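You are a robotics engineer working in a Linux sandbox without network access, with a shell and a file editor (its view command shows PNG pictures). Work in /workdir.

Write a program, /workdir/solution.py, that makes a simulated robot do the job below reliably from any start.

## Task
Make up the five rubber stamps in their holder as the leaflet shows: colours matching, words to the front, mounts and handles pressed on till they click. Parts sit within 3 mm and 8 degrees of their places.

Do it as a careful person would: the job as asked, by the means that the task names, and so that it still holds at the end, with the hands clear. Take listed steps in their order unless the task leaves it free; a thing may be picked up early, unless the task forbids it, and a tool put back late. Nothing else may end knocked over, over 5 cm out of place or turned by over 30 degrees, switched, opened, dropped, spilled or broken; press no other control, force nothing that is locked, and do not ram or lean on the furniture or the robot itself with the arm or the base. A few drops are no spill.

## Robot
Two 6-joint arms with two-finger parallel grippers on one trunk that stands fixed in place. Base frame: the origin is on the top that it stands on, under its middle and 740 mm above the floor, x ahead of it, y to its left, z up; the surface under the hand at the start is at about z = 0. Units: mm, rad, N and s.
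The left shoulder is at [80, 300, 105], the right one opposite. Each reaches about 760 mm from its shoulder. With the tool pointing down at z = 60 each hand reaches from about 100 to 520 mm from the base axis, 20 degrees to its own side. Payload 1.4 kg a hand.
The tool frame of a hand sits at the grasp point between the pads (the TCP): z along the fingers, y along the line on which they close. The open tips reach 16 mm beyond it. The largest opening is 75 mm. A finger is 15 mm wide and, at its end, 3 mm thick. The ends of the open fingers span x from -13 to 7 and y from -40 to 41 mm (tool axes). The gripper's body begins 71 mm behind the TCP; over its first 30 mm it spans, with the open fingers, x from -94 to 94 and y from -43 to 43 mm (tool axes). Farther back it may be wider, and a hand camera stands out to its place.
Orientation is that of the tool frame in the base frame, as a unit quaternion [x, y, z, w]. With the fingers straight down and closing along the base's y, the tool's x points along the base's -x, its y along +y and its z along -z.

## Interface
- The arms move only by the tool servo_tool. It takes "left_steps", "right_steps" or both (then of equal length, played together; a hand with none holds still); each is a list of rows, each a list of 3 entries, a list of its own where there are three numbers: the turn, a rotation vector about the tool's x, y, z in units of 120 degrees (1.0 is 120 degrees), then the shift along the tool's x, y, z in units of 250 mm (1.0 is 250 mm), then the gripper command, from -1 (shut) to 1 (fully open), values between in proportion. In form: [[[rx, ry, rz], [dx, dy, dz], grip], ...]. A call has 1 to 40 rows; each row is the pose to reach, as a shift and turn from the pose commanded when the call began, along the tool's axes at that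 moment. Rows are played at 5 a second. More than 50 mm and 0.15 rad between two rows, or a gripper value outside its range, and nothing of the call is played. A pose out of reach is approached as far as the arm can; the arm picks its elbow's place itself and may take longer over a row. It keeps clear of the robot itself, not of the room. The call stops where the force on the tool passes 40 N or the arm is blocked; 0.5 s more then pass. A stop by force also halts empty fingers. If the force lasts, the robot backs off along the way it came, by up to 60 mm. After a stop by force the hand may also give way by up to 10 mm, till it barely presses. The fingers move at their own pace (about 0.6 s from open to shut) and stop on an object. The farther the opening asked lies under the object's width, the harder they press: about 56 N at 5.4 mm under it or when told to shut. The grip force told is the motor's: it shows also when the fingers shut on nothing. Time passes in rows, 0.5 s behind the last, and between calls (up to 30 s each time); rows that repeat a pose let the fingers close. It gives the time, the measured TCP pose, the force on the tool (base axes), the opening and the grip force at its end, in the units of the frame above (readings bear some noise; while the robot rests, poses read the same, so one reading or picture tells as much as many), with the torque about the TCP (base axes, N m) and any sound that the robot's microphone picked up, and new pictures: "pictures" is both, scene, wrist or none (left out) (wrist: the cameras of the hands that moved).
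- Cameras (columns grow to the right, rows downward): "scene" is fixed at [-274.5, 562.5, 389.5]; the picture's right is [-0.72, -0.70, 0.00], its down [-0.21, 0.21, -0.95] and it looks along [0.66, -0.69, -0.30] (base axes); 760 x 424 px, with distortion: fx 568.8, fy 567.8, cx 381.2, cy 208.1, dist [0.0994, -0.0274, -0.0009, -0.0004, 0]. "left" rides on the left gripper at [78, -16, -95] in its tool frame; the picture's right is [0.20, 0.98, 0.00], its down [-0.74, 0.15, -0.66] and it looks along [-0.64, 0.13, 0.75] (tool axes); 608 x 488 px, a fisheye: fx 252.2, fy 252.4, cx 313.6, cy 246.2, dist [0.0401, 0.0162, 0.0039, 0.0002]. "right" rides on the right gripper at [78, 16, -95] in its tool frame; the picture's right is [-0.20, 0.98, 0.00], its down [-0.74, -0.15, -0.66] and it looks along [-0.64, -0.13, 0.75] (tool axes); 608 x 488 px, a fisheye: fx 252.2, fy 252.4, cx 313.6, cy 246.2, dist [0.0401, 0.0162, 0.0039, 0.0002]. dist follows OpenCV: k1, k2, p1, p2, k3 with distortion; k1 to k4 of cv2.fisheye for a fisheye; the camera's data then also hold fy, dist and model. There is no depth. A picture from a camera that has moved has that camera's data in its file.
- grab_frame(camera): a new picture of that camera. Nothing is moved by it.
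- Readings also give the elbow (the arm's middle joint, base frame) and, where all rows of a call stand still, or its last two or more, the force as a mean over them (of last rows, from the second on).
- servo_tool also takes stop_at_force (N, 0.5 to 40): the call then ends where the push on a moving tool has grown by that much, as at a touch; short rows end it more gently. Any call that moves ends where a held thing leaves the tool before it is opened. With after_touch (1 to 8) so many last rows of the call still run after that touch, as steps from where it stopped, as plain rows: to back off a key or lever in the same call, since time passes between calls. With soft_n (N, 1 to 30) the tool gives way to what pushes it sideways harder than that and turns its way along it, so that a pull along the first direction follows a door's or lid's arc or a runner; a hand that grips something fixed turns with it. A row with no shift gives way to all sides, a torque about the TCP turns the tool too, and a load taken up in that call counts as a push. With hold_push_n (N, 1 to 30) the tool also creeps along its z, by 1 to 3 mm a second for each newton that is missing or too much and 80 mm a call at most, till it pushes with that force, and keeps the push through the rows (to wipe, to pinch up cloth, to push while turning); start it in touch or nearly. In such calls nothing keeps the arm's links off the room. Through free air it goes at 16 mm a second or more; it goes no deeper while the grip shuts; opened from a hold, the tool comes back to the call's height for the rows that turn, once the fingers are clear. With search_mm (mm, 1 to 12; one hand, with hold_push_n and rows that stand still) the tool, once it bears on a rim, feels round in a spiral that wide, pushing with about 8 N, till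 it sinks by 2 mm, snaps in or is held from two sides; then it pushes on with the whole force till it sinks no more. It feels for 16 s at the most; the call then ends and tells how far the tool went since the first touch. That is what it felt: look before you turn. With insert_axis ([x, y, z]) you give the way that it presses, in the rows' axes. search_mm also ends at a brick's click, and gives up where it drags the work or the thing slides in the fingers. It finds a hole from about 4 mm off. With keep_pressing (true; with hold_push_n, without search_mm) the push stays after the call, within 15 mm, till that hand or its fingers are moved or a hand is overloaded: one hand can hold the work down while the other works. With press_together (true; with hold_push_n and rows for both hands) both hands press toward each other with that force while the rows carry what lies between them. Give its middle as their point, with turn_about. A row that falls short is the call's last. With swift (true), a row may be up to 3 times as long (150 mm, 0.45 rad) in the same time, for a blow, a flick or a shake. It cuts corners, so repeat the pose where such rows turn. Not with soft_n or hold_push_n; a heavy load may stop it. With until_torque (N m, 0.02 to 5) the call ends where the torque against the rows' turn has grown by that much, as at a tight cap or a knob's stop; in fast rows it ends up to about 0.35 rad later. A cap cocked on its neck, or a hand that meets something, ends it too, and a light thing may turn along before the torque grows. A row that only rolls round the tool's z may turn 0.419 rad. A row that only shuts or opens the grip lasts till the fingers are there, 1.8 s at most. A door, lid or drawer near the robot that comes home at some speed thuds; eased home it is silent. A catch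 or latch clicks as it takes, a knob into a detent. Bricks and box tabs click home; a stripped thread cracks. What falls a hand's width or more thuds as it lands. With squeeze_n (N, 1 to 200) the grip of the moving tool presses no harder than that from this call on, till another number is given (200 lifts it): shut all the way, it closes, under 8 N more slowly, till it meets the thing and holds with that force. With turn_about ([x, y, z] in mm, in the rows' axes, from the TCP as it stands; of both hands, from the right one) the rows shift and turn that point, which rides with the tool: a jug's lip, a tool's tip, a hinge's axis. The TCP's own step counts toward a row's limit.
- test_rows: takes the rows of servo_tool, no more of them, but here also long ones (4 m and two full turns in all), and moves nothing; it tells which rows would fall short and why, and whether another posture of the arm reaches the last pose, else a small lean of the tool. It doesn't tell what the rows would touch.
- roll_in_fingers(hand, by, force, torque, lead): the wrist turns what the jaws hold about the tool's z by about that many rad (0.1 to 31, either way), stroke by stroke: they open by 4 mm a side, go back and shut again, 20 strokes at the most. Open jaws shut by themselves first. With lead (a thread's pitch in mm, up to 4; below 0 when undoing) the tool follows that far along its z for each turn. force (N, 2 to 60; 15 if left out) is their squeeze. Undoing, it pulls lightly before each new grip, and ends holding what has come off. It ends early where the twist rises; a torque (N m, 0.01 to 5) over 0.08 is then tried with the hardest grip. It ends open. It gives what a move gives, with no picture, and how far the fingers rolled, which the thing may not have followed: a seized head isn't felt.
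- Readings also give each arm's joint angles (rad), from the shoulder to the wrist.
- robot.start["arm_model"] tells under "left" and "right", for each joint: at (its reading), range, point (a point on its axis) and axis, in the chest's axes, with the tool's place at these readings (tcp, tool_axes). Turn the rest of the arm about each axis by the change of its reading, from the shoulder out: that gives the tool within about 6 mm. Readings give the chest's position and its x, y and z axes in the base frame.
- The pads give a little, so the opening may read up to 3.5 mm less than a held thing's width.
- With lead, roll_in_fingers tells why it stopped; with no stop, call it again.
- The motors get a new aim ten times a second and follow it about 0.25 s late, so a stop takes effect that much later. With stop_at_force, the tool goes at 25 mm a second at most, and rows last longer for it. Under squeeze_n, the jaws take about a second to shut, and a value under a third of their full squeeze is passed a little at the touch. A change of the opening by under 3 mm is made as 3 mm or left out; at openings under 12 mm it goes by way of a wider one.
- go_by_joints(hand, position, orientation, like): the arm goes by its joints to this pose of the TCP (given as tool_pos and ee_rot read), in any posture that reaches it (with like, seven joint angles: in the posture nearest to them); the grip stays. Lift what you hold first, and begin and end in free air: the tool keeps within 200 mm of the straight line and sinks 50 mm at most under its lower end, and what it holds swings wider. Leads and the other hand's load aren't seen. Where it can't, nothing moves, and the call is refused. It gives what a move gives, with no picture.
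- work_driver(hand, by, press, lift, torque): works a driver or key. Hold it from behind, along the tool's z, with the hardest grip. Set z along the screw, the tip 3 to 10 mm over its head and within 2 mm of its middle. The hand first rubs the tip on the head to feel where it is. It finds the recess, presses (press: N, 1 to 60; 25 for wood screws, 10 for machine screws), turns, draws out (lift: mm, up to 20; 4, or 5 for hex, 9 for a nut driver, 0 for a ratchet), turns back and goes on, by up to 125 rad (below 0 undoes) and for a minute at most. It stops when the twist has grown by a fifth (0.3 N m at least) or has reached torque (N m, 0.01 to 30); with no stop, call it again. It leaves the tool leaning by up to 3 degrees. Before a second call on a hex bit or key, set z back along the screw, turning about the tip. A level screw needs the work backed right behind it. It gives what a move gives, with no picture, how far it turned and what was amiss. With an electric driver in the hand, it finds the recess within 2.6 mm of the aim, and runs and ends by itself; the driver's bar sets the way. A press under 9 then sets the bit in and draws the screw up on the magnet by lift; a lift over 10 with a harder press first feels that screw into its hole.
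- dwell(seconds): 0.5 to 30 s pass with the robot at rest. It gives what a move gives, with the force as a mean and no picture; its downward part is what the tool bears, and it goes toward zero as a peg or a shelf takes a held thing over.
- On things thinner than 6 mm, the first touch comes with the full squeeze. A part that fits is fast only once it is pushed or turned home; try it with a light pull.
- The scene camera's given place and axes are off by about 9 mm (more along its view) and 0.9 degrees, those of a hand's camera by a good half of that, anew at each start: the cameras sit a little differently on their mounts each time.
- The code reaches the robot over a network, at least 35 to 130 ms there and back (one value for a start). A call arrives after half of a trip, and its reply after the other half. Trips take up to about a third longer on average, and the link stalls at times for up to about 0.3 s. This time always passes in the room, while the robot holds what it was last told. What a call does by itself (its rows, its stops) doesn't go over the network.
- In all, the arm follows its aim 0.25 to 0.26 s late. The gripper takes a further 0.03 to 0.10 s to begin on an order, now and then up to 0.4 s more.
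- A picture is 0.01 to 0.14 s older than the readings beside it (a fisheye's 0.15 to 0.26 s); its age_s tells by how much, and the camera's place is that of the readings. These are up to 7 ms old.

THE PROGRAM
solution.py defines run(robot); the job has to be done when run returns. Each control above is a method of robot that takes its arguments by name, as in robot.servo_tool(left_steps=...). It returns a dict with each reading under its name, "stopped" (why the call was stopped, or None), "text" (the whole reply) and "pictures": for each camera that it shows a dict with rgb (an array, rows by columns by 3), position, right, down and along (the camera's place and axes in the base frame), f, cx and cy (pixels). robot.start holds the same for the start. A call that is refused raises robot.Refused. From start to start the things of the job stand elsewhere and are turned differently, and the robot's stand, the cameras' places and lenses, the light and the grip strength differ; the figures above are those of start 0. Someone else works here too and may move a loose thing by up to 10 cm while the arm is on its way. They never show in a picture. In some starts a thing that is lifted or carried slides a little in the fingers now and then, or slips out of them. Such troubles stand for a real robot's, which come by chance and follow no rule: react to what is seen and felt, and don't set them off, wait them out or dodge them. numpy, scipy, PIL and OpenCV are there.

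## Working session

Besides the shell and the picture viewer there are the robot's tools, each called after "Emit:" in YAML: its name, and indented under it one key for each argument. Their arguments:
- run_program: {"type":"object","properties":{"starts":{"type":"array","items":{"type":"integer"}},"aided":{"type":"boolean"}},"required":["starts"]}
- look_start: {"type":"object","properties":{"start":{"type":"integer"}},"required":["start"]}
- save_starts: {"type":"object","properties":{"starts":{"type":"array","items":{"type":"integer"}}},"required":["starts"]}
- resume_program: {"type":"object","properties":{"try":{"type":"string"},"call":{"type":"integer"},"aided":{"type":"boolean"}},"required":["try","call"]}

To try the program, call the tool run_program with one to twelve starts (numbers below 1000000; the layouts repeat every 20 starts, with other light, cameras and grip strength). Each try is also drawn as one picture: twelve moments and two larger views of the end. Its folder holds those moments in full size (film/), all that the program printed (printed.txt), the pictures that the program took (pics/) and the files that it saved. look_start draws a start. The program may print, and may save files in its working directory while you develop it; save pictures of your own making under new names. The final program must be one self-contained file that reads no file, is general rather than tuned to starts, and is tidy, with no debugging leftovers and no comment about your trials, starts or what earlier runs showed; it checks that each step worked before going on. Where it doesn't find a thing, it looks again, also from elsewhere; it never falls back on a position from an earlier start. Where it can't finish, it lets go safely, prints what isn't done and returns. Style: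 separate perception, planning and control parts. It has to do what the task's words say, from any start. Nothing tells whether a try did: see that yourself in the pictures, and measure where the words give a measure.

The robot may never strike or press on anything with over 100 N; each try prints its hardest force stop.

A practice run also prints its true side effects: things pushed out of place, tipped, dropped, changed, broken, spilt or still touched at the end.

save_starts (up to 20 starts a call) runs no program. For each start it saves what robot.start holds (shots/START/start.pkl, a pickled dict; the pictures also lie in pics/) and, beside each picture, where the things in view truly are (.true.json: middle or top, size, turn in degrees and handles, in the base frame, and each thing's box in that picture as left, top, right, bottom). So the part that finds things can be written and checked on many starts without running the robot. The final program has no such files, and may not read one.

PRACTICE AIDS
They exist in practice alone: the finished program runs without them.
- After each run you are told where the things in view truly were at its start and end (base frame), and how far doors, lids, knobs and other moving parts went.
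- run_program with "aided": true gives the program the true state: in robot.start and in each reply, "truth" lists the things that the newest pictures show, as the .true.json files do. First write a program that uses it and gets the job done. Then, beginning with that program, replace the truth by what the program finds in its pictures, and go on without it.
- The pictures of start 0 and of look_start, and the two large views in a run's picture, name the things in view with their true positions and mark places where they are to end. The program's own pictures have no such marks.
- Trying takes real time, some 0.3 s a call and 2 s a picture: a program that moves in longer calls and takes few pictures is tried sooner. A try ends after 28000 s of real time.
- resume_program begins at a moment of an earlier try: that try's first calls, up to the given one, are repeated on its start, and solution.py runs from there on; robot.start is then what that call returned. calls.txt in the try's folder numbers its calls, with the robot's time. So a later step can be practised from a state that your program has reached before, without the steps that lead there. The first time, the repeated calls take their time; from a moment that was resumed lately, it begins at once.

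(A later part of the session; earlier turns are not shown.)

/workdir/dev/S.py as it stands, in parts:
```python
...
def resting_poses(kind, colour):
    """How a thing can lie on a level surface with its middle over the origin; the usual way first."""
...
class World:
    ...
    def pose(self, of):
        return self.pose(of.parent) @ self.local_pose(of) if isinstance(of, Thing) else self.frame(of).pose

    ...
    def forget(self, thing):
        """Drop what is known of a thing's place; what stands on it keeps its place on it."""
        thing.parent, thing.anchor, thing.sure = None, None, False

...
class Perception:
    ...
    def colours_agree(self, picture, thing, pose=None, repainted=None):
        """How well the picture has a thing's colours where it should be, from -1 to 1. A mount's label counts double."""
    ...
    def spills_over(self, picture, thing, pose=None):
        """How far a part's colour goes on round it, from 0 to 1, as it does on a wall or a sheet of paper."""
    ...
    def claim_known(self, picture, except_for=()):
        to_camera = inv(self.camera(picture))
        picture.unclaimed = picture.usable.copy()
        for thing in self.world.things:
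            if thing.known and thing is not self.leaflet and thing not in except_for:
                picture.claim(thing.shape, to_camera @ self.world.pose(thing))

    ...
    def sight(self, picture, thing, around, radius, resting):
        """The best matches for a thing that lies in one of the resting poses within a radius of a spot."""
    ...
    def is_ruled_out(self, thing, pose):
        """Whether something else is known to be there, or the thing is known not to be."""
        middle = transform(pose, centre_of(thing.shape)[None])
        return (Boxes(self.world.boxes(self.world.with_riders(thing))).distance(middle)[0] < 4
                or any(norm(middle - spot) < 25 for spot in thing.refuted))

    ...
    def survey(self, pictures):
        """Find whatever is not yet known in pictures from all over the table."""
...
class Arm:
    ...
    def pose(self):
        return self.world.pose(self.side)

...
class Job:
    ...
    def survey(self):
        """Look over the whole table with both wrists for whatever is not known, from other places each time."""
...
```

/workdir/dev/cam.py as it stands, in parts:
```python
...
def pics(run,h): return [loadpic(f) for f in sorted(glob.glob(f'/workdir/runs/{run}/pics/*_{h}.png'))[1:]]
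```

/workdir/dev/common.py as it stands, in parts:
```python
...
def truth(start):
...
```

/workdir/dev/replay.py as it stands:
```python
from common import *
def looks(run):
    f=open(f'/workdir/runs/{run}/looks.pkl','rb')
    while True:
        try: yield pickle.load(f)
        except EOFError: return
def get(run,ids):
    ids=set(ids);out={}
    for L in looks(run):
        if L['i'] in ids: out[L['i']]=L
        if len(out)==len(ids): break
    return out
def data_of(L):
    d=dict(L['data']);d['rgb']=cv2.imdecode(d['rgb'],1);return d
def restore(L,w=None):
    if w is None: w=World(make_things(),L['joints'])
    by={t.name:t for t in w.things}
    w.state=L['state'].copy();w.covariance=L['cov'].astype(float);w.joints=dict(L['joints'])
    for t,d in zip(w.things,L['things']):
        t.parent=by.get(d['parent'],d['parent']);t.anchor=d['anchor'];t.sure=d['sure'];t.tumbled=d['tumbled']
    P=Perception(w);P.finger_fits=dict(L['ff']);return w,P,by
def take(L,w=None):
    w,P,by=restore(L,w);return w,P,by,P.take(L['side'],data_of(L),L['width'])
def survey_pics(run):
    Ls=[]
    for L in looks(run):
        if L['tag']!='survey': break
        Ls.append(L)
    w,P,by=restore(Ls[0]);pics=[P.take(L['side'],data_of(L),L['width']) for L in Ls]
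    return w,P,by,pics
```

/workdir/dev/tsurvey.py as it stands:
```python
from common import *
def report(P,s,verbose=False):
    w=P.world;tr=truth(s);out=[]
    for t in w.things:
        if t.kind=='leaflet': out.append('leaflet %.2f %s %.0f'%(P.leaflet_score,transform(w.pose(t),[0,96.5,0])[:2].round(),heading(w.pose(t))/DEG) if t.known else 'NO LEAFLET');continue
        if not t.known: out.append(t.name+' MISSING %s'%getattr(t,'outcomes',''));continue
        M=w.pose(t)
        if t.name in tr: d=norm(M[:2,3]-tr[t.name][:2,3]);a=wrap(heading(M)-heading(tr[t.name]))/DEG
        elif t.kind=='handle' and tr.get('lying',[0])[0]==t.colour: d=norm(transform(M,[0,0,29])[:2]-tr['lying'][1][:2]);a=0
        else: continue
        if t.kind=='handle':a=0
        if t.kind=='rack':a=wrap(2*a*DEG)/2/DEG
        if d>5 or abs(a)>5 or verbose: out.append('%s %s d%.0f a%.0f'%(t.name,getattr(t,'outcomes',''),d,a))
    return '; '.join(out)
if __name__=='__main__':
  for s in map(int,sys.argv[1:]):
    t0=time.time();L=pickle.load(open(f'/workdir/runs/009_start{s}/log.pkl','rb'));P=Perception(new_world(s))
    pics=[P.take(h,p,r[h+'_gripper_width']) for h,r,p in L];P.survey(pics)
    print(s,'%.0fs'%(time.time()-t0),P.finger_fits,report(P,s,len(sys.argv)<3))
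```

```bash
cd /workdir; sed -n 1,545p src/f_perception.py
```

```text
# ======================================================================================
# Perception: finding and following the things
# ======================================================================================

Sighting = namedtuple('Sighting', 'picture pose score')
NO_BOXES = Boxes([])
# The share of a thing's edges that has to be found; in deep shadow fewer of them show.
MATCH_SHARE, DIM_SHARE = 0.6, 0.45
# Nothing is looked for far behind the robot or on the foot of its post.
TABLE_REAR, POST_RADIUS = -220.0, 58.0
# How a thing may have moved on the table, and between the fingers.
NUDGE = spread((0.4, 0.4, 0), (0, 0, 0.15))
SHOVE = spread((5, 5, 0), (0, 0, 2))
GRIP_PLAY = spread((0.4, 1.5, 0.4), (1.5, 0.5, 2.0))
CREEP = spread(0.07, 0.15)
SLIDE = spread((3.5, 0.7, 3.5), (1.5, 7, 1.5))
POCKET_SHIFT = spread((0.6, 0.6, 0), (0, 0, 0.6))
TUMBLE = spread(3.5, 7)


def make_things():
    things = [Thing('holder', None, holder_shape()), Thing('rack', None, rack_shape()), Thing('leaflet', None, leaflet_shape())]
    for kind, make_shape in (('die', die_shape), ('mount', mount_shape), ('handle', HandleShape)):
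        things += [Thing(kind, colour, make_shape(colour)) for colour in COLOURS]
    return things


class Perception:
    """Brings the world up to date with the pictures."""

    def __init__(self, world):
        self.world = world
        self.holder, self.rack, self.leaflet, *self.parts = world.things
        self.finger_fits = dict.fromkeys(SIDES, 0)

    def take(self, side, data, opening):
        """Make a picture ready; the first ones of a camera also show how it sits on its hand."""
        picture = Picture(data)
        picture.side, picture.joints = side, inverse(side, picture.read_pose @ inv(camera_mount(side)))
        self.world.set_joints(side, picture.joints)
        if self.finger_fits[side] < 10 and opening > 70:
            self.finger_fits[side] += self.fit_fingers(picture, finger_shape(opening))
        picture.mask_fingers(self.world.mount(side), opening)
        picture.relate_to_table(self.camera(picture), Boxes(self.world.boxes()))
        return picture

    def camera(self, picture):
        self.world.set_joints(picture.side, picture.joints)
        return self.world.camera_frame(picture.side).pose

    def predictor(self, picture, of):
        self.world.set_joints(picture.side, picture.joints)
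        return lambda: self.world.frame(of).seen_from(self.world.camera_frame(picture.side))

    def blockers(self, picture, thing):
        to_camera = inv(self.camera(picture))
        return Boxes([(to_camera @ pose, half) for pose, half in self.world.boxes([thing])])

    def fit_fingers(self, picture, shape):
        predict = self.predictor(picture, picture.side)
        frame = predict()
        pose, covariance = frame.pose, self.world.uncertainty(frame)
        if not self.finger_fits[picture.side]:
            pose = search_pose(picture, shape, pose, 1.5 * covariance, NO_BOXES, picture.usable, 2000)
        fit = fit_edges(picture, shape, pose, (frame.pose, covariance), NO_BOXES)
        return bool(fit and fit.matched > 0.75 * fit.seen and self.world.correct(predict, fit.pose, fit.rows, fit.values, 30))

    # ---- things whose place is known ----

    def follow(self, picture, thing, share=MATCH_SHARE):
        """Refine a known thing. Above zero if it is there, below if it is not, zero if that can't be told."""
        predict = self.predictor(picture, thing)
        frame, blockers = predict(), self.blockers(picture, thing)
        covariance = self.world.uncertainty(frame)
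        if len(visible_edges(picture, thing.shape, frame.pose, blockers)[1]) < max(12, len(thing.shape.edges) // 12):
            return 0.0
        blur = np.sqrt(np.trace(covariance[:3, :3]) + 400 * np.trace(covariance[3:, 3:])) * picture.focal[0] / norm(frame.pose[:3, 3])
        starts = [frame.pose]
        if blur > 2.5:
            starts.append(search_pose(picture, thing.shape, frame.pose, 1.5 * covariance, blockers, picture.usable,
                                      int(np.clip(60 * blur, 200, 1200))))
        fits = [fit_edges(picture, thing.shape, start, (frame.pose, covariance), blockers, (3, 2, 2)) for start in starts]
        fit = max(filter(None, fits), key=lambda fit: fit.matched - MATCH_SHARE * fit.seen, default=None)
        if not fit:
            return 0.0
        support = fit.matched - share * fit.seen
        if support > 0 and self.world.correct(predict, fit.pose, fit.rows, fit.values, 30):
            return support
        return min(support, -1.0)

    def follow_all(self, picture, first=(), leave_out=()):
        """Follow everything near the camera; the big things come first, as they fix the arm best."""
        eye = self.camera(picture)[:3, 3]
        near = [thing for thing in self.world.things if thing.known and thing not in (*first, *leave_out)
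                and norm(self.world.pose(thing)[:3, 3] - eye) < (350 if thing in self.parts else 650)]
        seen = {}
        for thing in [*first, *near]:
            seen[thing] = self.follow(picture, thing)
            if seen[thing] < 0 and thing in first:
                seen[thing] = self.follow_loosely(picture, thing, SHOVE * (thing.parent is None))
            if seen[thing] < 0 and thing in first and thing.sure:
                seen[thing] = self.follow(picture, thing, DIM_SHARE)
        return seen

    def follow_loosely(self, picture, thing, freedom):
        """Follow a thing that may have moved by so much along its parent's axes, with less trust in the arm."""
        before = self.world.save()
        self.world.unsettle(thing, freedom)
        self.world.loosen((picture.side, 'play'), 9 * World.ARM_ERRORS['play'])
        support = self.follow(picture, thing)
        if support <= 0:
            self.world.restore(before)
        return support

    def follow_held(self, picture, part, creep):
        """Follow a part in the fingers. It counts as having slid only if that suits the picture far better."""
        before = self.world.save()
        self.world.unsettle(part, creep)
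        firm, unslid = self.follow(picture, part), self.world.save()
        self.world.restore(before)
        self.world.unsettle(part, SLIDE)
        slid = self.follow(picture, part)
        if slid > 0 and (firm <= 0 or firm < slid / 2 - 2):
            return slid
        self.world.restore(unslid)
        return firm if firm >= 0 else self.follow(picture, part, DIM_SHARE)

    def centre_in_hand(self, part, hold):
        """The fingers bring what they shut on to their middle and square to their pads."""
        middle = KNOB_MIDDLE if part.kind == 'handle' else part.shape.boxes[0][0][:3, 3]
        now = self.world.local_pose(part) @ shift(*middle)
        across = inv(hold)[1, :3] if part.kind == 'handle' else np.eye(3)[np.abs(now[1, :3]).argmax()]
        across = now[:3, :3] @ across * np.sign(now[1, :3] @ across)
        square = make_pose(from_twist(np.r_[0, 0, 0, np.cross(across, Y)])[:3, :3] @ now[:3, :3], now[:3, 3] * (1, 0, 1))
        rows = np.diag([0, 1 / 0.7, 0, 1 / DEG, 0, 1 / DEG]) @ np.kron(np.eye(2), square[:3, :3])
        self.world.correct(lambda: self.world.frame(part).then(shift(*middle)).seen_from(self.world.frame(part.parent)),
                           square, rows, np.zeros(6))

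    def lettering(self, picture, thing):
        """For an upright die or mount: above zero if its word is seen at its front, below if at its back."""
        pose = self.world.pose(thing)
        if thing.kind not in ('die', 'mount') or pose[2, 2] < 0.9:
            return 0.0
        return float(np.clip(word_side(picture, thing, inv(self.camera(picture)) @ pose), -2, 2))

    def is_holder_there(self, picture, part):
        """Follow the holder with what is in it; whether they are where a part in the hand is being taken."""
        self.world.unsettle(self.holder, NUDGE)
        seen = self.follow_all(picture, [self.holder], [part])
        return seen[self.holder] > 0 or sum(seen.get(thing, 0) for thing in self.world.with_riders(self.holder)) > 5

    def is_gone(self, picture, thing):
        """Whether neither the edges nor the colours of a thing are where they should be."""
        return self.colours_agree(picture, thing) < -0.05 and self.follow(picture, thing, DIM_SHARE) < 0

    def has_entered(self, picture, part, onto, goal):
        """Whether the part in the hand is straight on its peg or in its hole. The arm is loaded, so nothing is learnt."""
        before = self.world.save()
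        self.follow_all(picture, [self.holder], [part])
        entered = self.follow_held(picture, part, 25 * CREEP) >= 0 and sits_in(part, self.world.local_pose_in(part, onto), goal, 4.5)
        self.world.restore(before)
        return entered

    def is_seated(self, picture, part, seat):
        """Whether a part is seen in its seat, level and with its word to the front."""
        seen = self.follow_all(picture, [self.holder, part])
        if seen[part] <= 0 or not sits_in(part, self.world.local_pose(part), seat) or self.lettering(picture, part) < -0.2:
            return False
        level = seat @ turn(Z, heading(inv(seat) @ self.world.local_pose(part)))
        rows = np.diag([1 / 0.6, 1 / 0.6, 1 / 0.3, 2 / DEG, 2 / DEG, 0])
        return self.world.correct(lambda: self.world.frame(part).seen_from(self.world.frame(part.parent)), level, rows, np.zeros(6))

    def confirm(self, thing, pictures):
        """Make sure of a loose thing in close pictures, searching round its last place if need be."""
        picture, around = pictures[-1], self.world.middle(thing)
        seen = self.follow_all(picture, [self.holder] if thing is self.holder else [self.holder, thing])
        if thing.sure and seen[thing] > 0 and self.lettering(picture, thing) > -0.2:
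            return True
        if thing.parent is self.rack:
            if seen[thing] <= 0 and self.find(self.rack, [picture], self.world.middle(self.rack), 140):
                seen[thing] = self.follow(picture, thing)
            thing.sure = seen[thing] > 0
        else:
            thing.sure = False
        if not (thing.sure or thing.tumbled):
            thing.sure = self.find(thing, [picture], around, 160) > 0 and self.bears_out(picture, thing)
        if not thing.sure and thing in self.parts and len(pictures) > 1:
            before = self.world.save()
            self.find_fallen(thing, pictures[-3:], around)
            self.find(thing, pictures[-3:], around, 160, any_way_up=True)
            if sum(self.bears_out(picture, thing) for picture in pictures[-3:]) < 2:
                self.world.restore(before)
            else:
                thing.sure, thing.tumbled = True, True
        return thing.sure

    def bears_out(self, picture, thing):
        """Whether a close picture shows a thing's edges, and not another part's colour in place of its own."""
        agreement = self.colours_agree(picture, thing)
        if thing in self.parts and agreement < max(self.colours_agree(picture, thing, repainted=colour) for colour in COLOURS[:4]) - 0.25:
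            return False
        return self.follow(picture, thing, DIM_SHARE if agreement > 0.3 else MATCH_SHARE) > 0

    def doubt(self, thing):
        """Forget where a thing is, and also whatever it may have been mixed up with."""
        for other in self.parts:
            if not other.sure and (other.colour == thing.colour or other.kind == thing.kind == 'mount'):
                self.world.forget(other)
        self.world.forget(thing)
        if thing.kind == 'handle':
            self.rack.sure = False

    def colours_agree(self, picture, thing, pose=None, repainted=None):
        """How well the picture has a thing's colours where it should be, from -1 to 1. A mount's label counts double."""
        pose = inv(self.camera(picture)) @ (self.world.pose(thing) if pose is None else pose)
        point, area, material = thing.shape.surface(inv(pose)[:3, 3])
        if thing in self.parts:
            own = material == MATERIALS.index(thing.colour)
            area, material = area * (1 + own[:, None]), np.where(own, MATERIALS.index(repainted or thing.colour), material)
        mask = ~self.blockers(picture, thing).hide(np.zeros(3), transform(pose, point))
        if not mask.any():
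            return 0.0
        return float(colour_score(picture, select(Patches(point, area, material), mask), pose[None], picture.unclaimed)[0] * mask.mean())

    def spills_over(self, picture, thing, pose=None):
        """How far a part's colour goes on round it, from 0 to 1, as it does on a wall or a sheet of paper."""
        if thing not in self.parts:
            return 0.0
        middle = transform(self.world.pose(thing) if pose is None else pose, centre_of(thing.shape))
        ring = middle + 48 * turn(Z, np.arange(0, 360, 15) * DEG)[:, :3, 0]
        pixels = picture.project(transform(inv(self.camera(picture)), ring))
        return float((np.maximum(evidence(sample(picture.colour, pixels), MATERIALS.index(thing.colour)), 0) * sample(picture.unclaimed, pixels)).mean())

    def keep_best(self, attempts, pictures, thing):
        """Of several ways to place a thing, keep the one that all pictures bear out best; returns how well, or zero."""
        before, outcomes = self.world.save(), []
        for attempt in attempts:
            attempt()
            support = sum(self.follow(picture, each) for each in self.world.with_riders(thing) for picture in pictures)
            support += sum(10 * self.colours_agree(picture, thing) - 15 * self.spills_over(picture, thing)
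                           + 3 * self.lettering(picture, thing) for picture in pictures)
            outcomes.append((support, self.world.save()))
            self.world.restore(before)
        support, after = max(outcomes, key=lambda outcome: outcome[0], default=(0, before))
        if support < 3:
            return 0.0
        self.world.restore(after)
        return support

    # ---- things that have to be found ----

    def claim_known(self, picture, except_for=()):
        to_camera = inv(self.camera(picture))
        picture.unclaimed = picture.usable.copy()
        for thing in self.world.things:
            if thing.known and thing is not self.leaflet and thing not in except_for:
                picture.claim(thing.shape, to_camera @ self.world.pose(thing))

    def likely_spots(self, picture, thing, around, radius):
        """Spots on the table where the picture has a blot of the thing's colours and size, and how clear each is."""
        camera, small = self.camera(picture), thing in self.parts
        step, window = (4, 5) if small else (12, 3)
        offsets = np.arange(-radius - 40, radius + 40, step)
        spots = np.dstack(np.meshgrid(around[0] + offsets, around[1] + offsets, 12.0))
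        pixels = picture.project(transform(inv(camera), spots))
        colours, unclaimed = sample(picture.colour, pixels), sample(picture.unclaimed, pixels)
< truncated lines 267-312 >
...alike = (poses[:, None, :3, :3] * twins[:, :3, :3]).sum((2, 3)).max(1) > 1 + 2 * np.cos(50 * DEG)
            scores[alike & (norm(centres - centres[best], axis=1) < (25 if thing in self.parts else 50))] = -1
        return sightings

    def examine(self, picture, thing, pose):
        """Fit a thing near a guessed pose, leaving the world as it is."""
        camera, blockers = self.camera(picture), self.blockers(picture, thing)
        guess = Frame(pose, np.zeros((6, len(self.world.state)))).seen_from(self.world.camera_frame(picture.side))
        freedom = spread((6, 6, 0.3), (0.2, 0.2, 10 if thing in self.parts else 3))
        covariance = self.world.uncertainty(guess) + in_own_axes(pose, freedom)
        found = search_pose(picture, thing.shape, guess.pose, covariance, blockers, picture.unclaimed, 200 if thing in self.parts else 700)
        fit = fit_edges(picture, thing.shape, found, (guess.pose, 4 * covariance), blockers, (3, 3, 2, 2))
        if fit:
            found = fit.pose
        word = word_side(picture, thing, found) if thing.kind == 'die' and pose[2, 2] > 0.9 else 0
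        if word < 0:
            found = found @ turn(Z, np.pi)
        score = (fit.matched / (fit.seen + 8) if fit else 0) + 0.1 * min(abs(word), 2)
        score += self.colours_agree(picture, thing, camera @ found) - self.spills_over(picture, thing, camera @ found) / 2
        return Sighting(picture, camera @ found, score)

    def adopt(self, thing, sighting, resting):
        """Enter a sighted thing into the world, lying on the table."""
        picture, seen = sighting.picture, inv(self.camera(sighting.picture)) @ sighting.pose
        if thing not in self.parts and thing.known and self.world.pose(thing)[:3, 0] @ sighting.pose[:3, 0] < 0:
            sighting, seen = sighting._replace(pose=sighting.pose @ turn(Z, np.pi)), seen @ turn(Z, np.pi)
        self.world.put(thing, None, settled(thing, sighting.pose, resting), ON_TABLE)
        self.world.unsettle(thing, spread((0, 0, 0.4), (0.5, 0.5, 0)) * (thing.kind == 'handle'))
        predict = self.predictor(picture, thing)
        frame = predict()
        fit = fit_edges(picture, thing.shape, seen, (frame.pose, self.world.uncertainty(frame)), self.blockers(picture, thing), (3, 2, 2))
        if not (fit and fit.matched > MATCH_SHARE * fit.seen and self.world.correct(predict, fit.pose, fit.rows, fit.values, 30)):
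            self.world.put(thing, None, thing.anchor, ON_TABLE / 25)

    def find(self, thing, pictures, around=WORK_CENTRE, radius=650, any_way_up=False):
        """Search the pictures for a thing that lies on the table. Returns how well it was seen, or zero."""
        resting = resting_poses(thing.kind, thing.colour)[:None if any_way_up else 1]
        for picture in pictures:
            self.claim_known(picture, self.world.with_riders(thing))
        sightings = [sighting for picture in pictures for sighting in self.sight(picture, thing, around, radius, resting)
                     if sighting.score > 0.5 and not self.is_ruled_out(thing, sighting.pose)]
        weight = 0.2 if thing in self.parts else 0.5
        sightings.sort(key=lambda sighting: -sighting.score - weight * sum(self.colours_agree(picture, thing, sighting.pose) for picture in pictures))
        attempts = [partial(self.adopt, thing, sighting, resting) for sighting in sightings[:4 if thing in self.parts else 7]]
        if thing.kind == 'handle':
            attempts += [partial(self.stand_in_rack, thing, hole) for hole in self.world.free_holes()
                         if norm((self.world.pose(self.rack) @ hole)[:2, 3] - around[:2]) < radius]
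        return self.keep_best(attempts + [lambda: None] * thing.known, pictures, thing)

    def likely_centres(self, part, pictures, around):
        """Points near a spot, just over the table or a known thing, that have the part's colours in all the pictures."""
        offsets = np.arange(-200, 201, 5.0)
        points = np.stack(np.meshgrid(around[0] + offsets, around[1] + offsets, np.arange(6, 90, 6.0)), -1).reshape(-1, 3)
        strength = np.zeros(len(points))
        for picture in pictures:
            blot = likeness(picture.colour, part) * picture.unclaimed
            blot = cv2.GaussianBlur(blot, (0, 0), 6) - cv2.GaussianBlur(blot, (0, 0), 40)
            strength += sample(blot, picture.project(transform(inv(self.camera(picture)), points)))
        points, centres = points[np.argsort(-strength)[:1500]], []
        room = np.minimum(Boxes(self.world.boxes([part])).distance(points), points[:, 2])
        for point in points[(room > 2) & (room < 40)]:
            gaps = norm(np.reshape(centres, (-1, 3)) - point, axis=1)
            if len(centres) < 24 and (gaps > 6.5).all() and (gaps < 40).sum() < 9:
                centres.append(point)
        return np.reshape(centres, (-1, 3))

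    def likely_tumbles(self, part, pictures, centres):
        """The poses round these centres, any way up, in which the part best covers its colours in all the pictures."""
        views = [(picture, inv(self.camera(picture))) for picture in pictures]
        patches = select(part.shape.patches, slice(None, None, 1 + len(part.shape.patches.point) // 90))
        to_origin, round_part = shift(*-centre_of(part.shape)), part.kind == 'handle'
        marks = 20 * (Z[None] if round_part else np.eye(3))

        def rate(poses):
            return np.concatenate([sum(colour_areas(picture, patches, to_camera @ some @ to_origin, picture.unclaimed)[1]
                                       for picture, to_camera in views) for some in np.array_split(poses, 1 + len(poses) // 2000)])

        def best_unlike(poses, count, apart):
            scores, points, chosen = rate(poses), transform(poses, marks), []
            while len(chosen) < count and np.isfinite(scores).any():
                chosen.append(scores.argmax())
                scores[norm(points - points[chosen[-1]], axis=-1).max(1) < apart] = -np.inf
            return poses[chosen]

        bearing, tilt, roll = (grid.ravel() * DEG for grid in np.meshgrid(
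            np.arange(0, 360, 20), np.arange(0, 181, 22.5), 0 if round_part else np.arange(0, 360, 30)))
        turns = turn(Z, bearing) @ turn(Y, tilt) @ turn(Z, roll)
        poses = best_unlike((make_pose(position=centres)[:, None] @ turns).reshape(-1, 4, 4), 40, 12)
        random, steps = np.random.default_rng(0), np.r_[3, 3, 3, np.array([9, 9, 9 * (not round_part)]) * DEG]
        for size in (1.0, 0.7, 0.5, 0.3):
            variants = poses[:, None] @ from_twist(np.r_[np.zeros((1, 6)), random.normal(size=(49, 6)) * steps * size])
            poses = variants[np.arange(len(poses)), rate(variants.reshape(-1, 4, 4)).reshape(len(poses), -1).argmax(1)]
        return best_unlike(poses, 12, 7) @ to_origin

    def find_fallen(self, part, pictures, around):
        """Search close pictures for a part that may lie anyhow, also on or against other things."""
        for picture in pictures:
            self.claim_known(picture, [part])
        centres = self.likely_centres(part, pictures, around)
        poses = list(self.likely_tumbles(part, pictures, centres)) if len(centres) else []
        poses += [pose @ turn(Z, np.pi) for pose in poses[:4] if part.kind != 'handle']

        def attempt(pose):
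            self.world.put(part, None, pose, TUMBLE)
            return any(self.follow(picture, part) > 0 for picture in pictures[::-1])

        return self.keep_best([partial(attempt, pose) for pose in poses], pictures, part)

    def is_ruled_out(self, thing, pose):
        """Whether something else is known to be there, or the thing is known not to be."""
        middle = transform(pose, centre_of(thing.shape)[None])
        return (Boxes(self.world.boxes(self.world.with_riders(thing))).distance(middle)[0] < 4
                or any(norm(middle - spot) < 25 for spot in thing.refuted))

    def find_leaflet(self, pictures):
        """Search the table for the leaflet's print, which faces the robot."""
        bearing, distance, across = np.meshgrid(np.arange(-60, 81, 4) * DEG, np.arange(200, 800, 11.0), np.arange(-600, 501, 30.0))
        poses = (turn(Z, bearing) @ shift(distance, across) @ turn(Z, -np.pi / 2)).reshape(-1, 4, 4)
        poses = poses[norm(poses[:, :3, 3] - WORK_CENTRE, axis=1) < 480]
        views = [(picture, inv(self.camera(picture))) for picture in pictures]
        scores = np.concatenate([sum(leaflet_score(picture, to_camera @ some, 2) for picture, to_camera in views)
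                                 for some in np.array_split(poses, 20)])
        poses, random = poses[np.argsort(-scores)[:30]], np.random.default_rng(0)
        for size in (1.0, 0.5, 0.2):
            poses = (poses[:, None] @ from_twist(random.normal(size=(30, 6)) * (15, 5, 0, 0, 0, 2 * DEG) * size)).reshape(-1, 4, 4)
            scores = sum(leaflet_score(picture, to_camera @ poses, 7) for picture, to_camera in views)
            poses = poses[np.argsort(-scores)[:15]]
        if scores.max() > 0.6:
            self.world.put(self.leaflet, None, poses[0], spread((5, 4, 0.3), (0.7, 0.1, 1)))

    def rows_of_knobs(self, pictures):
        """The poses of the rack at which handles of the most colours are seen over its holes."""
        step, own = 5.0, [MATERIALS.index(colour) for colour in COLOURS[:4]]
        offsets = np.arange(-500, 501, step)
        spots = np.dstack(np.meshgrid(WORK_CENTRE[0] + offsets, WORK_CENTRE[1] + offsets, 0.0))
        seen = np.zeros(spots.shape[:2] + (len(own),), np.float32)
        for picture in pictures:
            pixels = picture.project(transform(inv(self.camera(picture)), spots + Z * np.reshape((22, 40, 54), (-1, 1, 1, 1))))
            seen += np.maximum(evidence(sample(picture.colour, pixels)[..., None, :], own).mean(0), 0) * sample(picture.usable, pixels).min(0)[..., None]
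        seen, turns = np.sqrt(cv2.blur(seen, (3, 3))), turn(Z, np.arange(0, 180, 2) * DEG)
        scores = np.array([np.max([cv2.warpAffine(seen, np.c_[np.eye(2), -hole[:2, 3] / step], seen.shape[:2]) for hole in holes], 0).sum(-1)
                           for holes in turns[:, None] @ RACK_HOLES])
        poses, floor = [], 0.8 * scores.max()
        while len(poses) < 3 and scores.max() > floor:
            angle, row, column = np.unravel_index(scores.argmax(), scores.shape)
            poses.append(moved(turns[angle], spots[row, column]))
            scores[:, norm(spots - spots[row, column], axis=-1) < 40] = 0
        return poses

    def stand_in_rack(self, handle, hole):
        self.world.put(handle, self.rack, hole, spread((0.6, 0.6, 0.2), (0.7, 0.7, 0.1)))

    def fill_rack(self, pose, pictures):
        """Enter the rack in a pose, and in its holes the handles that their colours give away."""
        free = [part for part in self.parts if part.kind == 'handle' and (part.parent is self.rack or not part.known)]
        self.world.put(self.rack, None, pose, ON_TABLE / 40)
        for handle in free:
            self.world.forget(handle)
        for handle in sorted(free, key=lambda handle: handle.colour == 'white'):
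            holes = np.reshape(self.world.free_holes(), (-1, 4, 4))
            scores = [colour_score(picture, handle.shape.patches, inv(self.camera(picture)) @ pose @ holes, picture.usable) for picture in pictures]
            scores = np.sort(scores, axis=0)[-2:].mean(0)
            if scores.max() > 0.2:
                self.stand_in_rack(handle, holes[scores.argmax()])
                handle.sure = handle.colour != 'white'

    def find_rack(self, pictures):
        """Search for the rack by its own looks and, as glare may wash it out, by the knobs over it."""
        before, poses = self.world.save(), self.rows_of_knobs(pictures)
        if self.find(self.rack, pictures):
            poses.append(self.world.pose(self.rack))
        self.world.restore(before)
        self.rack.sure = self.keep_best([partial(self.fill_rack, pose, pictures) for pose in poses], pictures, self.rack) > 0

    def survey(self, pictures):
        """Find whatever is not yet known in pictures from all over the table."""
        by_side = {side: [picture for picture in pictures if picture.side == side] for side in SIDES}
        if not self.holder.known and self.find(self.holder, by_side['right']):
            self.keep_best([partial(self.follow, picture, self.holder) for picture in by_side['left']], by_side['left'], self.holder)
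            self.holder.sure = True
        if not self.holder.known:
            return
        if not self.leaflet.known:
            self.find_leaflet(by_side['right'])
        for picture in pictures:
            picture.relate_to_table(self.camera(picture), Boxes(self.world.boxes()))
        if not self.rack.sure:
            self.find_rack(by_side['right'])
        for picture in pictures:
            self.follow_all(picture)
        self.find_clearest_first([part for part in self.parts if part.kind == 'mount' and not part.known], pictures)
        for colour in COLOURS:
            self.find_alike([part for part in self.parts if part.colour == colour and part.kind != 'mount' and not part.known], pictures)

    def find_clearest_first(self, parts, pictures):
        """Find parts that differ in little but their labels; the one that a place suits best gets it."""
        before, supports = self.world.save(), {}
        for part in parts:
            supports[part] = self.find(part, pictures, any_way_up=part.tumbled)
            self.world.restore(before)
        for part in sorted(parts, key=supports.get, reverse=True):
            self.find(part, pictures, any_way_up=part.tumbled)

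    def find_alike(self, parts, pictures):
        """Find parts of one colour, which may be taken for each other, in the order that suits the pictures best."""
        before, outcomes = self.world.save(), []
        for order in permutations(parts):
            self.world.restore(before)
            outcomes.append((sum(self.find(part, pictures, any_way_up=part.tumbled) for part in order), self.world.save()))
        self.world.restore(max(outcomes, key=lambda outcome: outcome[0])[1])


def sits_in(part, pose, seat, height=2.5):
    """Whether a pose of a part is that of its seat, or at most so far over it."""
    offset = inv(seat) @ pose
    return (norm(offset[:2, 3]) < 2.7 and -2.5 < offset[2, 3] < height and tilt(offset) < 4.5 * DEG
            and (part.kind == 'handle' or abs(heading(offset)) < 6 * DEG))


def settled(thing, pose, resting):
    """The resting pose on the table that is nearest to a pose."""
    rest = min(resting, key=lambda rest: abs(tilt(rest) - tilt(pose)) if thing.kind == 'handle' else -rest[2, :3] @ pose[2, :3])
    middle = centre_of(thing.shape)
    if thing.kind == 'handle':
        angle = np.arctan2(pose[1, 2], pose[0, 2])
    else:
        angle = heading(pose @ inv(rest))
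    level = turn(Z, angle) @ rest
    return moved(level, (transform(pose, middle) - transform(level, middle)) * (1, 1, 0))
```

```bash
cd /workdir; cat dev/t78.py; cat dev/t53.py
```

```text
from zoom import *
run,name='029_start73','white die';w,P,by,pics=survey_pics(run);P.survey(pics);t=by[name];tr=truth(73)[name]
ad=P.adopt
def adopt(thing,s,r):
    ad(thing,s,r);sv=w.save();print(round(s.score,2),s.pose[:3,3].round(),[(i,round(P.follow(p,thing),1),round(P.colours_agree(p,thing),2)) for i,p in enumerate(pics) if P.colours_agree(p,thing)]);w.restore(sv)
P.adopt=adopt
print(P.find(t,pics))
from replay import *
from tsurvey import report
for run in sys.argv[1:]:
    t0=time.time();w,P,by,pics=survey_pics(run);P.survey(pics);print(run,'%.0fs'%(time.time()-t0),report(P,int(run.split('start')[1])),flush=True)
```

```bash
cd /workdir; sed -n 259,315p src/f_perception.py; cd dev; OMP_NUM_THREADS=1 python t78.py
```

```text
    def likely_spots(self, picture, thing, around, radius):
        """Spots on the table where the picture has a blot of the thing's colours and size, and how clear each is."""
        camera, small = self.camera(picture), thing in self.parts
        step, window = (4, 5) if small else (12, 3)
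        offsets = np.arange(-radius - 40, radius + 40, step)
        spots = np.dstack(np.meshgrid(around[0] + offsets, around[1] + offsets, 12.0))
        pixels = picture.project(transform(inv(camera), spots))
        colours, unclaimed = sample(picture.colour, pixels), sample(picture.unclaimed, pixels)
        blot = likeness(colours, thing) * unclaimed
        if thing.kind == 'mount':
            blot = cv2.morphologyEx(blot, cv2.MORPH_CLOSE, np.ones((3, 3)))
        elif thing.colour == 'white':
            # Under glare the table looks white too, but it has no edges or lettering.
            detail = sample(cv2.morphologyEx(picture.rgb[..., 2], cv2.MORPH_GRADIENT, np.ones((3, 3))), pixels)
            blot *= np.clip(cv2.dilate(detail, np.ones((7, 7))) / 12 - 1, 0, 1)
        strength = cv2.blur(blot, (window, window))
        if small:
            strength -= cv2.blur(blot, (25, 25))
        bare = cv2.blur(np.maximum(evidence(colours, 0), 0) * unclaimed, (21, 21))
        keep = (strength > 0.25) & (bare > 0.1) & (norm(spots[..., :2] - around[:2], axis=-1) < radius)
        keep &= (norm(spots - camera[:3, 3], axis=-1) < 700) & (spots[..., 0] > TABLE_REAR)
        if small:
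            keep &= strength >= cv2.dilate(strength, np.ones((7, 7))) - 0.25
            keep &= np.min([norm(spots - base, axis=-1) for base in ARM_BASE.values()], axis=0) < 700
            keep &= norm(spots, axis=-1) > POST_RADIUS
            keep[1::2] = keep[:, 1::2] = False
        spots, strength = spots[keep], strength[keep]
        if self.leaflet.known:
            stand = Boxes([(self.world.pose(self.leaflet) @ box, half) for box, half in self.leaflet.shape.boxes])
            strength = strength * ~stand.hide(camera[:3, 3], spots)
        order = np.argsort(-strength)[:120 if small else 400]
        order = order[strength[order] > 0]
        return spots[order] * (1, 1, 0), strength[order]

    def sight(self, picture, thing, around, radius, resting):
        """The best matches for a thing that lies in one of the resting poses within a radius of a spot."""
        spots, strength = self.likely_spots(picture, thing, around, radius)
        if not len(spots):
            return []
        headings = turn(Z, np.arange(0, 360, 20 if thing in self.parts else 6) * DEG)
        poses = (make_pose(position=spots)[:, None, None] @ headings[:, None] @ np.array(resting)).reshape(-1, 4, 4)
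        patches = select(thing.shape.patches, slice(None, None, 1 + len(thing.shape.patches.point) // 80))
        to_camera = inv(self.camera(picture))
        scores = np.concatenate([colour_score(picture, patches, to_camera @ some, picture.unclaimed)
                                 for some in np.array_split(poses, 1 + len(poses) // 2000)])
        scores += 0.5 * np.repeat(strength - strength.max(), len(poses) // len(spots)) * (thing in self.parts)
        sightings, centres = [], transform(poses, centre_of(thing.shape)[None])[:, 0]
        floor = max(0.05, scores.max() - 0.3)
        while len(sightings) < 3 + len(resting) and scores.max() > floor:
            best = scores.argmax()
            twins = poses[best] @ turn(Z, np.arange(0, 360, {'die': 90, 'rack': 180}.get(thing.kind, 360)) * DEG)
            guesses = twins[:2] if thing.kind == 'die' and poses[best][2, 2] > 0.9 else twins[:1]
            sightings.append(max((self.examine(picture, thing, guess) for guess in guesses), key=lambda sighting: sighting.score))
            alike = (poses[:, None, :3, :3] * twins[:, :3, :3]).sum((2, 3)).max(1) > 1 + 2 * np.cos(50 * DEG)
            scores[alike & (norm(centres - centres[best], axis=1) < (25 if thing in self.parts else 50))] = -1
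        return sightings

1.25 [ 184. -700.    7.] [(1, 0.0, 0.82), (4, 0.0, 0.86), (6, 0.0, 0.7), (7, 0.0, 0.71), (9, 0.4, 0.94), (10, -7.6, 0.92), (15, 1.0, 0.85)]
1.21 [ 158. -682.    2.] [(1, 0.0, 0.83), (4, 0.0, 0.79), (6, 0.0, 0.84), (7, 0.0, 0.86), (9, -1.0, 0.94), (10, -2.6, 0.04), (15, -1.0, 0.92)]
1.24 [ 175. -658.    9.] [(1, 0.0, 0.81), (4, 0.0, 0.84), (6, 0.0, 0.71), (7, 0.0, 0.71), (9, -5.2, 0.57), (10, 0.2, 0.9), (15, 0.0, 0.52)]
1.07 [348. 238.   5.] [(0, -1.4, 0.85), (1, 2.2, 0.76), (2, -4.6, 0.76), (6, 0.0, 0.05), (7, -7.4, 0.64), (8, -2.8, 0.78)]
0.0
```

```bash
cd /workdir/dev; cat > t79.py <<'E'
from zoom import *
run,name=sys.argv[1],sys.argv[2];w,P,by,pics=survey_pics(run);P.survey(pics);t=by[name];tr=truth(int(run.split('start')[1]))[name]
print(tr)
w.forget(t)
rest=S.resting_poses(t.kind,t.colour)[:1]
for p in pics: P.claim_known(p,[t])
ss=[s for p in pics for s in P.sight(p,t,S.WORK_CENTRE,650,rest) if s.score>0.5 and not P.is_ruled_out(t,s.pose)]
for s in ss:
    a=np.array([P.colours_agree(p,t,s.pose) for p in pics]);b=np.array([P.spills_over(p,t,s.pose) for p in pics])
    print(pics.index(s.picture),round(s.score,2),s.pose[:3,3].round(),'agree %.2f spill %.2f'%(a.sum(),b.sum()),[(i,round(x,2),round(y,2)) for i,(x,y) in enumerate(zip(a,b)) if x])
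E
head -20 zoom.py; OMP_NUM_THREADS=1 python t79.py 029_start73 "white die" | cut -c1-260
```

```text
from replay import *
import os
def zoom(pic,w,things,center,size=(150,110),k=5,fits=(),gamma=.7):
    """crop round a world point, with the model edges of things drawn as the world has them"""
    cam=inv(w.camera_frame(pic.side).pose);c=pic.project(transform(cam,center));x0,y0=int(c[0]-size[0]/2),int(c[1]-size[1]/2);x0=max(x0,0);y0=max(y0,0)
    im=pic.rgb[y0:y0+size[1],x0:x0+size[0],::-1];im=np.clip((np.maximum(im,0)/np.percentile(im,98))**gamma*255,0,255).astype(np.uint8)
    im=cv2.resize(im,(size[0]*k,size[1]*k),interpolation=cv2.INTER_CUBIC);P=Perception(w)
    for t in things:
        e,px,*_=visible_edges(pic,t.shape,cam@w.pose(t),P.blockers(pic,t))
        for p in px: cv2.circle(im,tuple(np.int32(((p-(x0,y0)+.5)*k-.5)*16)),24,(255,0,255),-1,16,4)
    return im[::-1,::-1].copy()
def after(run,i):
    """picture i with the world as it was at the next look (same joints)"""
    Ls=get(run,(i,i+1));w,P,by,pic=take(Ls[i]);return Ls[i],w,P,by,pic
if __name__=='__main__':
    run=sys.argv[1];ims=[]
    for i,L in get(run,map(int,sys.argv[2:])).items():
        w,P,by,pic=take(L);t=by[L['part']];w.unsettle(t,CREEP);w.unsettle(by['holder'],NUDGE);P.follow_all(pic,[by['holder'],t])
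        im=zoom(pic,w,[x for x in w.things if x.known],w.middle(t),*([(250,183),3] if os.environ.get("WIDE") else []));cv2.putText(im,str(i),(5,15),0,.5,(0,0,0));ims.append(im)
    grid(ims,2)
[[  0.97   0.22   0.   -85.  ]
 [ -0.22   0.97   0.   164.  ]
 [  0.     0.     1.     0.  ]
 [  0.     0.     0.     1.  ]]
0 0.96 [326. 215.   1.] agree 4.96 spill 3.63 [(0, np.float64(0.93), np.float64(0.56)), (1, np.float64(0.93), np.float64(0.56)), (2, np.float64(0.9), np.float64(0.59)), (6, np.float64(0.34), np.float64(0.24)), (7, np.float64(0.93), np.float64(0.56)), (8, np.fl
0 0.95 [299. 191.   2.] agree 4.56 spill 4.40 [(0, np.float64(0.87), np.float64(0.55)), (1, np.float64(0.83), np.float64(0.61)), (2, np.float64(0.78), np.float64(0.61)), (5, np.float64(0.21), np.float64(0.29)), (6, np.float64(0.81), np.float64(0.41)), (7, np.f
1 1.07 [348. 238.   5.] agree 4.57 spill 3.74 [(0, np.float64(0.92), np.float64(0.61)), (1, np.float64(0.92), np.float64(0.6)), (2, np.float64(0.91), np.float64(0.61)), (6, np.float64(0.0), np.float64(0.18)), (7, np.float64(0.88), np.float64(0.43)), (8, np.flo
2 1.14 [ -80. -161.    3.] agree -1.06 spill 1.39 [(2, np.float64(0.84), np.float64(0.32)), (3, np.float64(-0.62), np.float64(0.34)), (4, np.float64(-0.93), np.float64(0.17)), (5, np.float64(-0.95), np.float64(0.19)), (7, np.float64(0.6), np.float64(0.37))]
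2 1.07 [-109. -211.   -4.] agree -1.10 spill 1.16 [(2, np.float64(0.91), np.float64(0.43)), (3, np.float64(-0.94), np.float64(0.29)), (4, np.float64(-0.82), np.float64(0.0)), (5, np.float64(-0.93), np.float64(0.03)), (7, np.float64(0.68), np.float64(0.41))]
2 0.88 [352. 247.   4.] agree 3.96 spill 3.59 [(0, np.float64(0.82), np.float64(0.61)), (1, np.float64(0.81), np.float64(0.51)), (2, np.float64(0.81), np.float64(0.49)), (6, np.float64(0.08), np.float64(0.15)), (7, np.float64(0.62), np.float64(0.42)), (8, np.f
3 1.25 [-85. 168.  -3.] agree 2.28 spill 2.34 [(3, np.float64(0.8), np.float64(0.54)), (4, np.float64(0.84), np.float64(0.88)), (5, np.float64(0.75), np.float64(0.65)), (13, np.float64(-0.11), np.float64(0.23))]
3 0.6 [-150.  -61.    3.] agree 3.14 spill 2.51 [(2, np.float64(0.92), np.float64(0.83)), (3, np.float64(0.76), np.float64(0.54)), (4, np.float64(0.57), np.float64(0.64)), (5, np.float64(0.89), np.float64(0.42))]
3 1.2 [ -29. -143.   -6.] agree -1.46 spill 1.53 [(2, np.float64(-0.48), np.float64(0.17)), (3, np.float64(0.82), np.float64(0.23)), (4, np.float64(-0.27), np.float64(0.39)), (5, np.float64(-0.95), np.float64(0.35)), (6, np.float64(-0.17), np.float64(0.04)), (
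4 0.96 [-86. 172.  -0.] agree 2.41 spill 2.38 [(3, np.float64(0.8), np.float64(0.5)), (4, np.float64(0.84), np.float64(0.88)), (5, np.float64(0.68), np.float64(0.61)), (13, np.float64(0.09), np.float64(0.39))]
4 1.03 [-144.  290.   -0.] agree 1.33 spill 0.97 [(4, np.float64(0.92), np.float64(0.33)), (5, np.float64(-0.46), np.float64(0.08)), (13, np.float64(0.87), np.float64(0.56))]
4 0.94 [ -11. -162.   -9.] agree -0.19 spill 1.26 [(2, np.float64(-0.36), np.float64(0.19)), (3, np.float64(0.35), np.float64(0.21)), (4, np.float64(0.5), np.float64(0.3)), (5, np.float64(-0.27), np.float64(0.34)), (6, np.float64(-0.14), np.float64(0.08)), (7,
5 0.96 [-86. 170.  -0.] agree 2.61 spill 2.43 [(3, np.float64(0.88), np.float64(0.54)), (4, np.float64(0.93), np.float64(0.92)), (5, np.float64(0.78), np.float64(0.63)), (13, np.float64(0.02), np.float64(0.33))]
5 0.65 [-106.   40.   -0.] agree 3.41 spill 2.15 [(2, np.float64(0.94), np.float64(0.42)), (3, np.float64(0.95), np.float64(0.54)), (4, np.float64(0.95), np.float64(0.87)), (5, np.float64(0.78), np.float64(0.26)), (13, np.float64(-0.22), np.float64(0.06))]
5 0.74 [-210. -160.    0.] agree 1.50 spill 1.19 [(2, np.float64(0.67), np.float64(0.46)), (3, np.float64(0.01), np.float64(0.29)), (5, np.float64(0.82), np.float64(0.17))]
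6 1.2 [113. 379.   0.] agree 0.19 spill 0.49 [(6, np.float64(0.77), np.float64(0.08)), (12, np.float64(-0.56), np.float64(0.12)), (13, np.float64(0.8), np.float64(0.25)), (14, np.float64(-0.83), np.float64(0.04))]
6 0.98 [ 59. 248.  -0.] agree -1.18 spill 0.79 [(5, np.float64(0.07), np.float64(0.16)), (6, np.float64(0.72), np.float64(0.12)), (13, np.float64(-0.97), np.float64(0.34)), (14, np.float64(-0.99), np.float64(0.12))]
7 1.15 [ -47. -112.   -1.] agree -1.48 spill 1.35 [(2, np.float64(-0.44), np.float64(0.32)), (3, np.float64(-0.7), np.float64(0.3)), (4, np.float64(-0.67), np.float64(0.22)), (5, np.float64(-0.47), np.float64(0.13)), (6, np.float64(0.1), np.float64(0.0)), (7, 
7 0.95 [339. 230.   3.] agree 4.62 spill 3.74 [(0, np.float64(0.92), np.float64(0.61)), (1, np.float64(0.92), np.float64(0.59)), (2, np.float64(0.91), np.float64(0.6)), (7, np.float64(0.93), np.float64(0.52)), (8, np.float64(0.93), np.float64(0.55))]
8 0.89 [335. 201.   6.] agree 4.96 spill 4.27 [(0, np.float64(0.91), np.float64(0.55)), (1, np.float64(0.91), np.float64(0.62)), (2, np.float64(0.86), np.float64(0.67)), (6, np.float64(0.51), np.float64(0.3)), (7, np.float64(0.86), np.float64(0.68)), (8, np.fl
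9 0.98 [ 153. -612.   -7.] agree 3.97 spill 2.97 [(1, np.float64(0.82), np.float64(0.52)), (4, np.float64(0.86), np.float64(0.69)), (6, np.float64(0.83), np.float64(0.58)), (7, np.float64(0.87), np.float64(0.57)), (9, np.float64(0.72), np.float64(0.08)), (10, 
9 1.21 [ 158. -682.    2.] agree 5.23 spill 4.65 [(1, np.float64(0.83), np.float64(0.72)), (4, np.float64(0.8), np.float64(0.83)), (6, np.float64(0.84), np.float64(0.83)), (7, np.float64(0.86), np.float64(0.78)), (9, np.float64(0.94), np.float64(0.33)), (10, n
9 0.98 [-120. -609.    4.] agree -1.79 spill 1.61 [(2, np.float64(-0.91), np.float64(0.0)), (3, np.float64(-0.88), np.float64(0.29)), (4, np.float64(0.84), np.float64(0.86)), (7, np.float64(-0.89), np.float64(0.08)), (9, np.float64(0.76), np.float64(0.37)), (1
9 1.25 [ 184. -700.    7.] agree 5.65 spill 3.48 [(1, np.float64(0.81), np.float64(0.56)), (4, np.float64(0.86), np.float64(0.58)), (6, np.float64(0.65), np.float64(0.58)), (7, np.float64(0.75), np.float64(0.52)), (9, np.float64(0.94), np.float64(0.38)), (10, 
10 1.24 [ 175. -658.    9.] agree 5.05 spill 3.33 [(1, np.float64(0.84), np.float64(0.5)), (4, np.float64(0.85), np.float64(0.61)), (6, np.float64(0.76), np.float64(0.65)), (7, np.float64(0.71), np.float64(0.57)), (9, np.float64(0.42), np.float64(0.38)), (10, 
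10 1.08 [ 211. -752.  -24.] agree 2.02 spill 3.69 [(1, np.float64(0.4), np.float64(0.57)), (4, np.float64(0.24), np.float64(0.5)), (6, np.float64(0.18), np.float64(0.52)), (7, np.float64(0.06), np.float64(0.44)), (9, np.float64(-0.05), np.float64(0.58)), (10, 
10 1.25 [ 198. -676.    4.] agree 1.80 spill 3.15 [(1, np.float64(0.6), np.float64(0.53)), (4, np.float64(-0.09), np.float64(0.45)), (6, np.float64(0.36), np.float64(0.51)), (7, np.float64(0.2), np.float64(0.49)), (9, np.float64(-0.31), np.float64(0.42)), (10,
12 0.84 [106. 295.   6.] agree 1.68 spill 0.81 [(5, np.float64(0.0), np.float64(0.0)), (6, np.float64(-0.04), np.float64(0.1)), (12, np.float64(0.91), np.float64(0.33)), (13, np.float64(0.91), np.float64(0.33)), (14, np.float64(-0.11), np.float64(0.04))]
12 0.81 [105. 317.  -3.] agree 1.04 spill 0.94 [(6, np.float64(-0.65), np.float64(0.1)), (12, np.float64(0.86), np.float64(0.29)), (13, np.float64(0.91), np.float64(0.34)), (14, np.float64(-0.08), np.float64(0.13))]
13 1.29 [-32. 146.  -2.] agree 3.29 spill 2.03 [(2, np.float64(0.29), np.float64(0.25)), (3, np.float64(0.63), np.float64(0.42)), (4, np.float64(0.98), np.float64(0.54)), (5, np.float64(0.76), np.float64(0.48)), (6, np.float64(-0.16), np.float64(0.0)), (13, np
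13 0.84 [-70. 345.   0.] agree 0.79 spill 0.62 [(13, np.float64(0.79), np.float64(0.62))]
13 1.27 [-95. 207.   1.] agree -0.09 spill 1.57 [(3, np.float64(-0.53), np.float64(0.21)), (4, np.float64(0.33), np.float64(0.55)), (5, np.float64(-0.76), np.float64(0.34)), (13, np.float64(0.87), np.float64(0.47))]
14 1.28 [  71. -245.    1.] agree -3.28 spill 0.61 [(1, np.float64(-0.65), np.float64(0.08)), (2, np.float64(-0.65), np.float64(0.0)), (3, np.float64(-0.76), np.float64(0.07)), (4, np.float64(-0.7), np.float64(0.11)), (6, np.float64(-0.66), np.float64(0.14)), 
14 1.08 [ 112. -381.   -1.] agree -3.59 spill 1.73 [(1, np.float64(-0.95), np.float64(0.14)), (3, np.float64(-0.17), np.float64(0.35)), (4, np.float64(-0.65), np.float64(0.44)), (6, np.float64(-0.95), np.float64(0.25)), (7, np.float64(-0.96), np.float64(0.27))
14 1.02 [ 132. -354.    2.] agree -3.92 spill 0.57 [(1, np.float64(-0.93), np.float64(0.0)), (4, np.float64(-0.95), np.float64(0.24)), (6, np.float64(-0.93), np.float64(0.01)), (7, np.float64(-0.95), np.float64(0.0)), (14, np.float64(0.74), np.float64(0.28)), 
14 0.96 [  87. -282.    1.] agree -1.93 spill 1.26 [(1, np.float64(-0.62), np.float64(0.19)), (2, np.float64(-0.06), np.float64(0.03)), (3, np.float64(-0.42), np.float64(0.18)), (4, np.float64(-0.45), np.float64(0.23)), (6, np.float64(-0.54), np.float64(0.11))
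15 1.05 [ 148. -629.   10.] agree 3.82 spill 4.24 [(1, np.float64(0.54), np.float64(0.76)), (4, np.float64(0.84), np.float64(0.79)), (6, np.float64(0.83), np.float64(0.91)), (7, np.float64(0.86), np.float64(0.74)), (9, np.float64(0.4), np.float64(0.21)), (10, 
15 1.27 [  10. -455.    2.] agree -2.45 spill 1.60 [(2, np.float64(-0.58), np.float64(0.0)), (3, np.float64(-0.97), np.float64(0.0)), (4, np.float64(-0.96), np.float64(0.31)), (5, np.float64(0.8), np.float64(0.62)), (6, np.float64(-0.53), np.float64(0.25)), (7
15 1.27 [ 532. -130.    5.] agree 2.92 spill 5.44 [(0, np.float64(-0.22), np.float64(0.46)), (1, np.float64(-0.13), np.float64(0.38)), (3, np.float64(-0.05), np.float64(0.45)), (5, np.float64(-0.28), np.float64(0.46)), (6, np.float64(-0.22), np.float64(0.46)),
```

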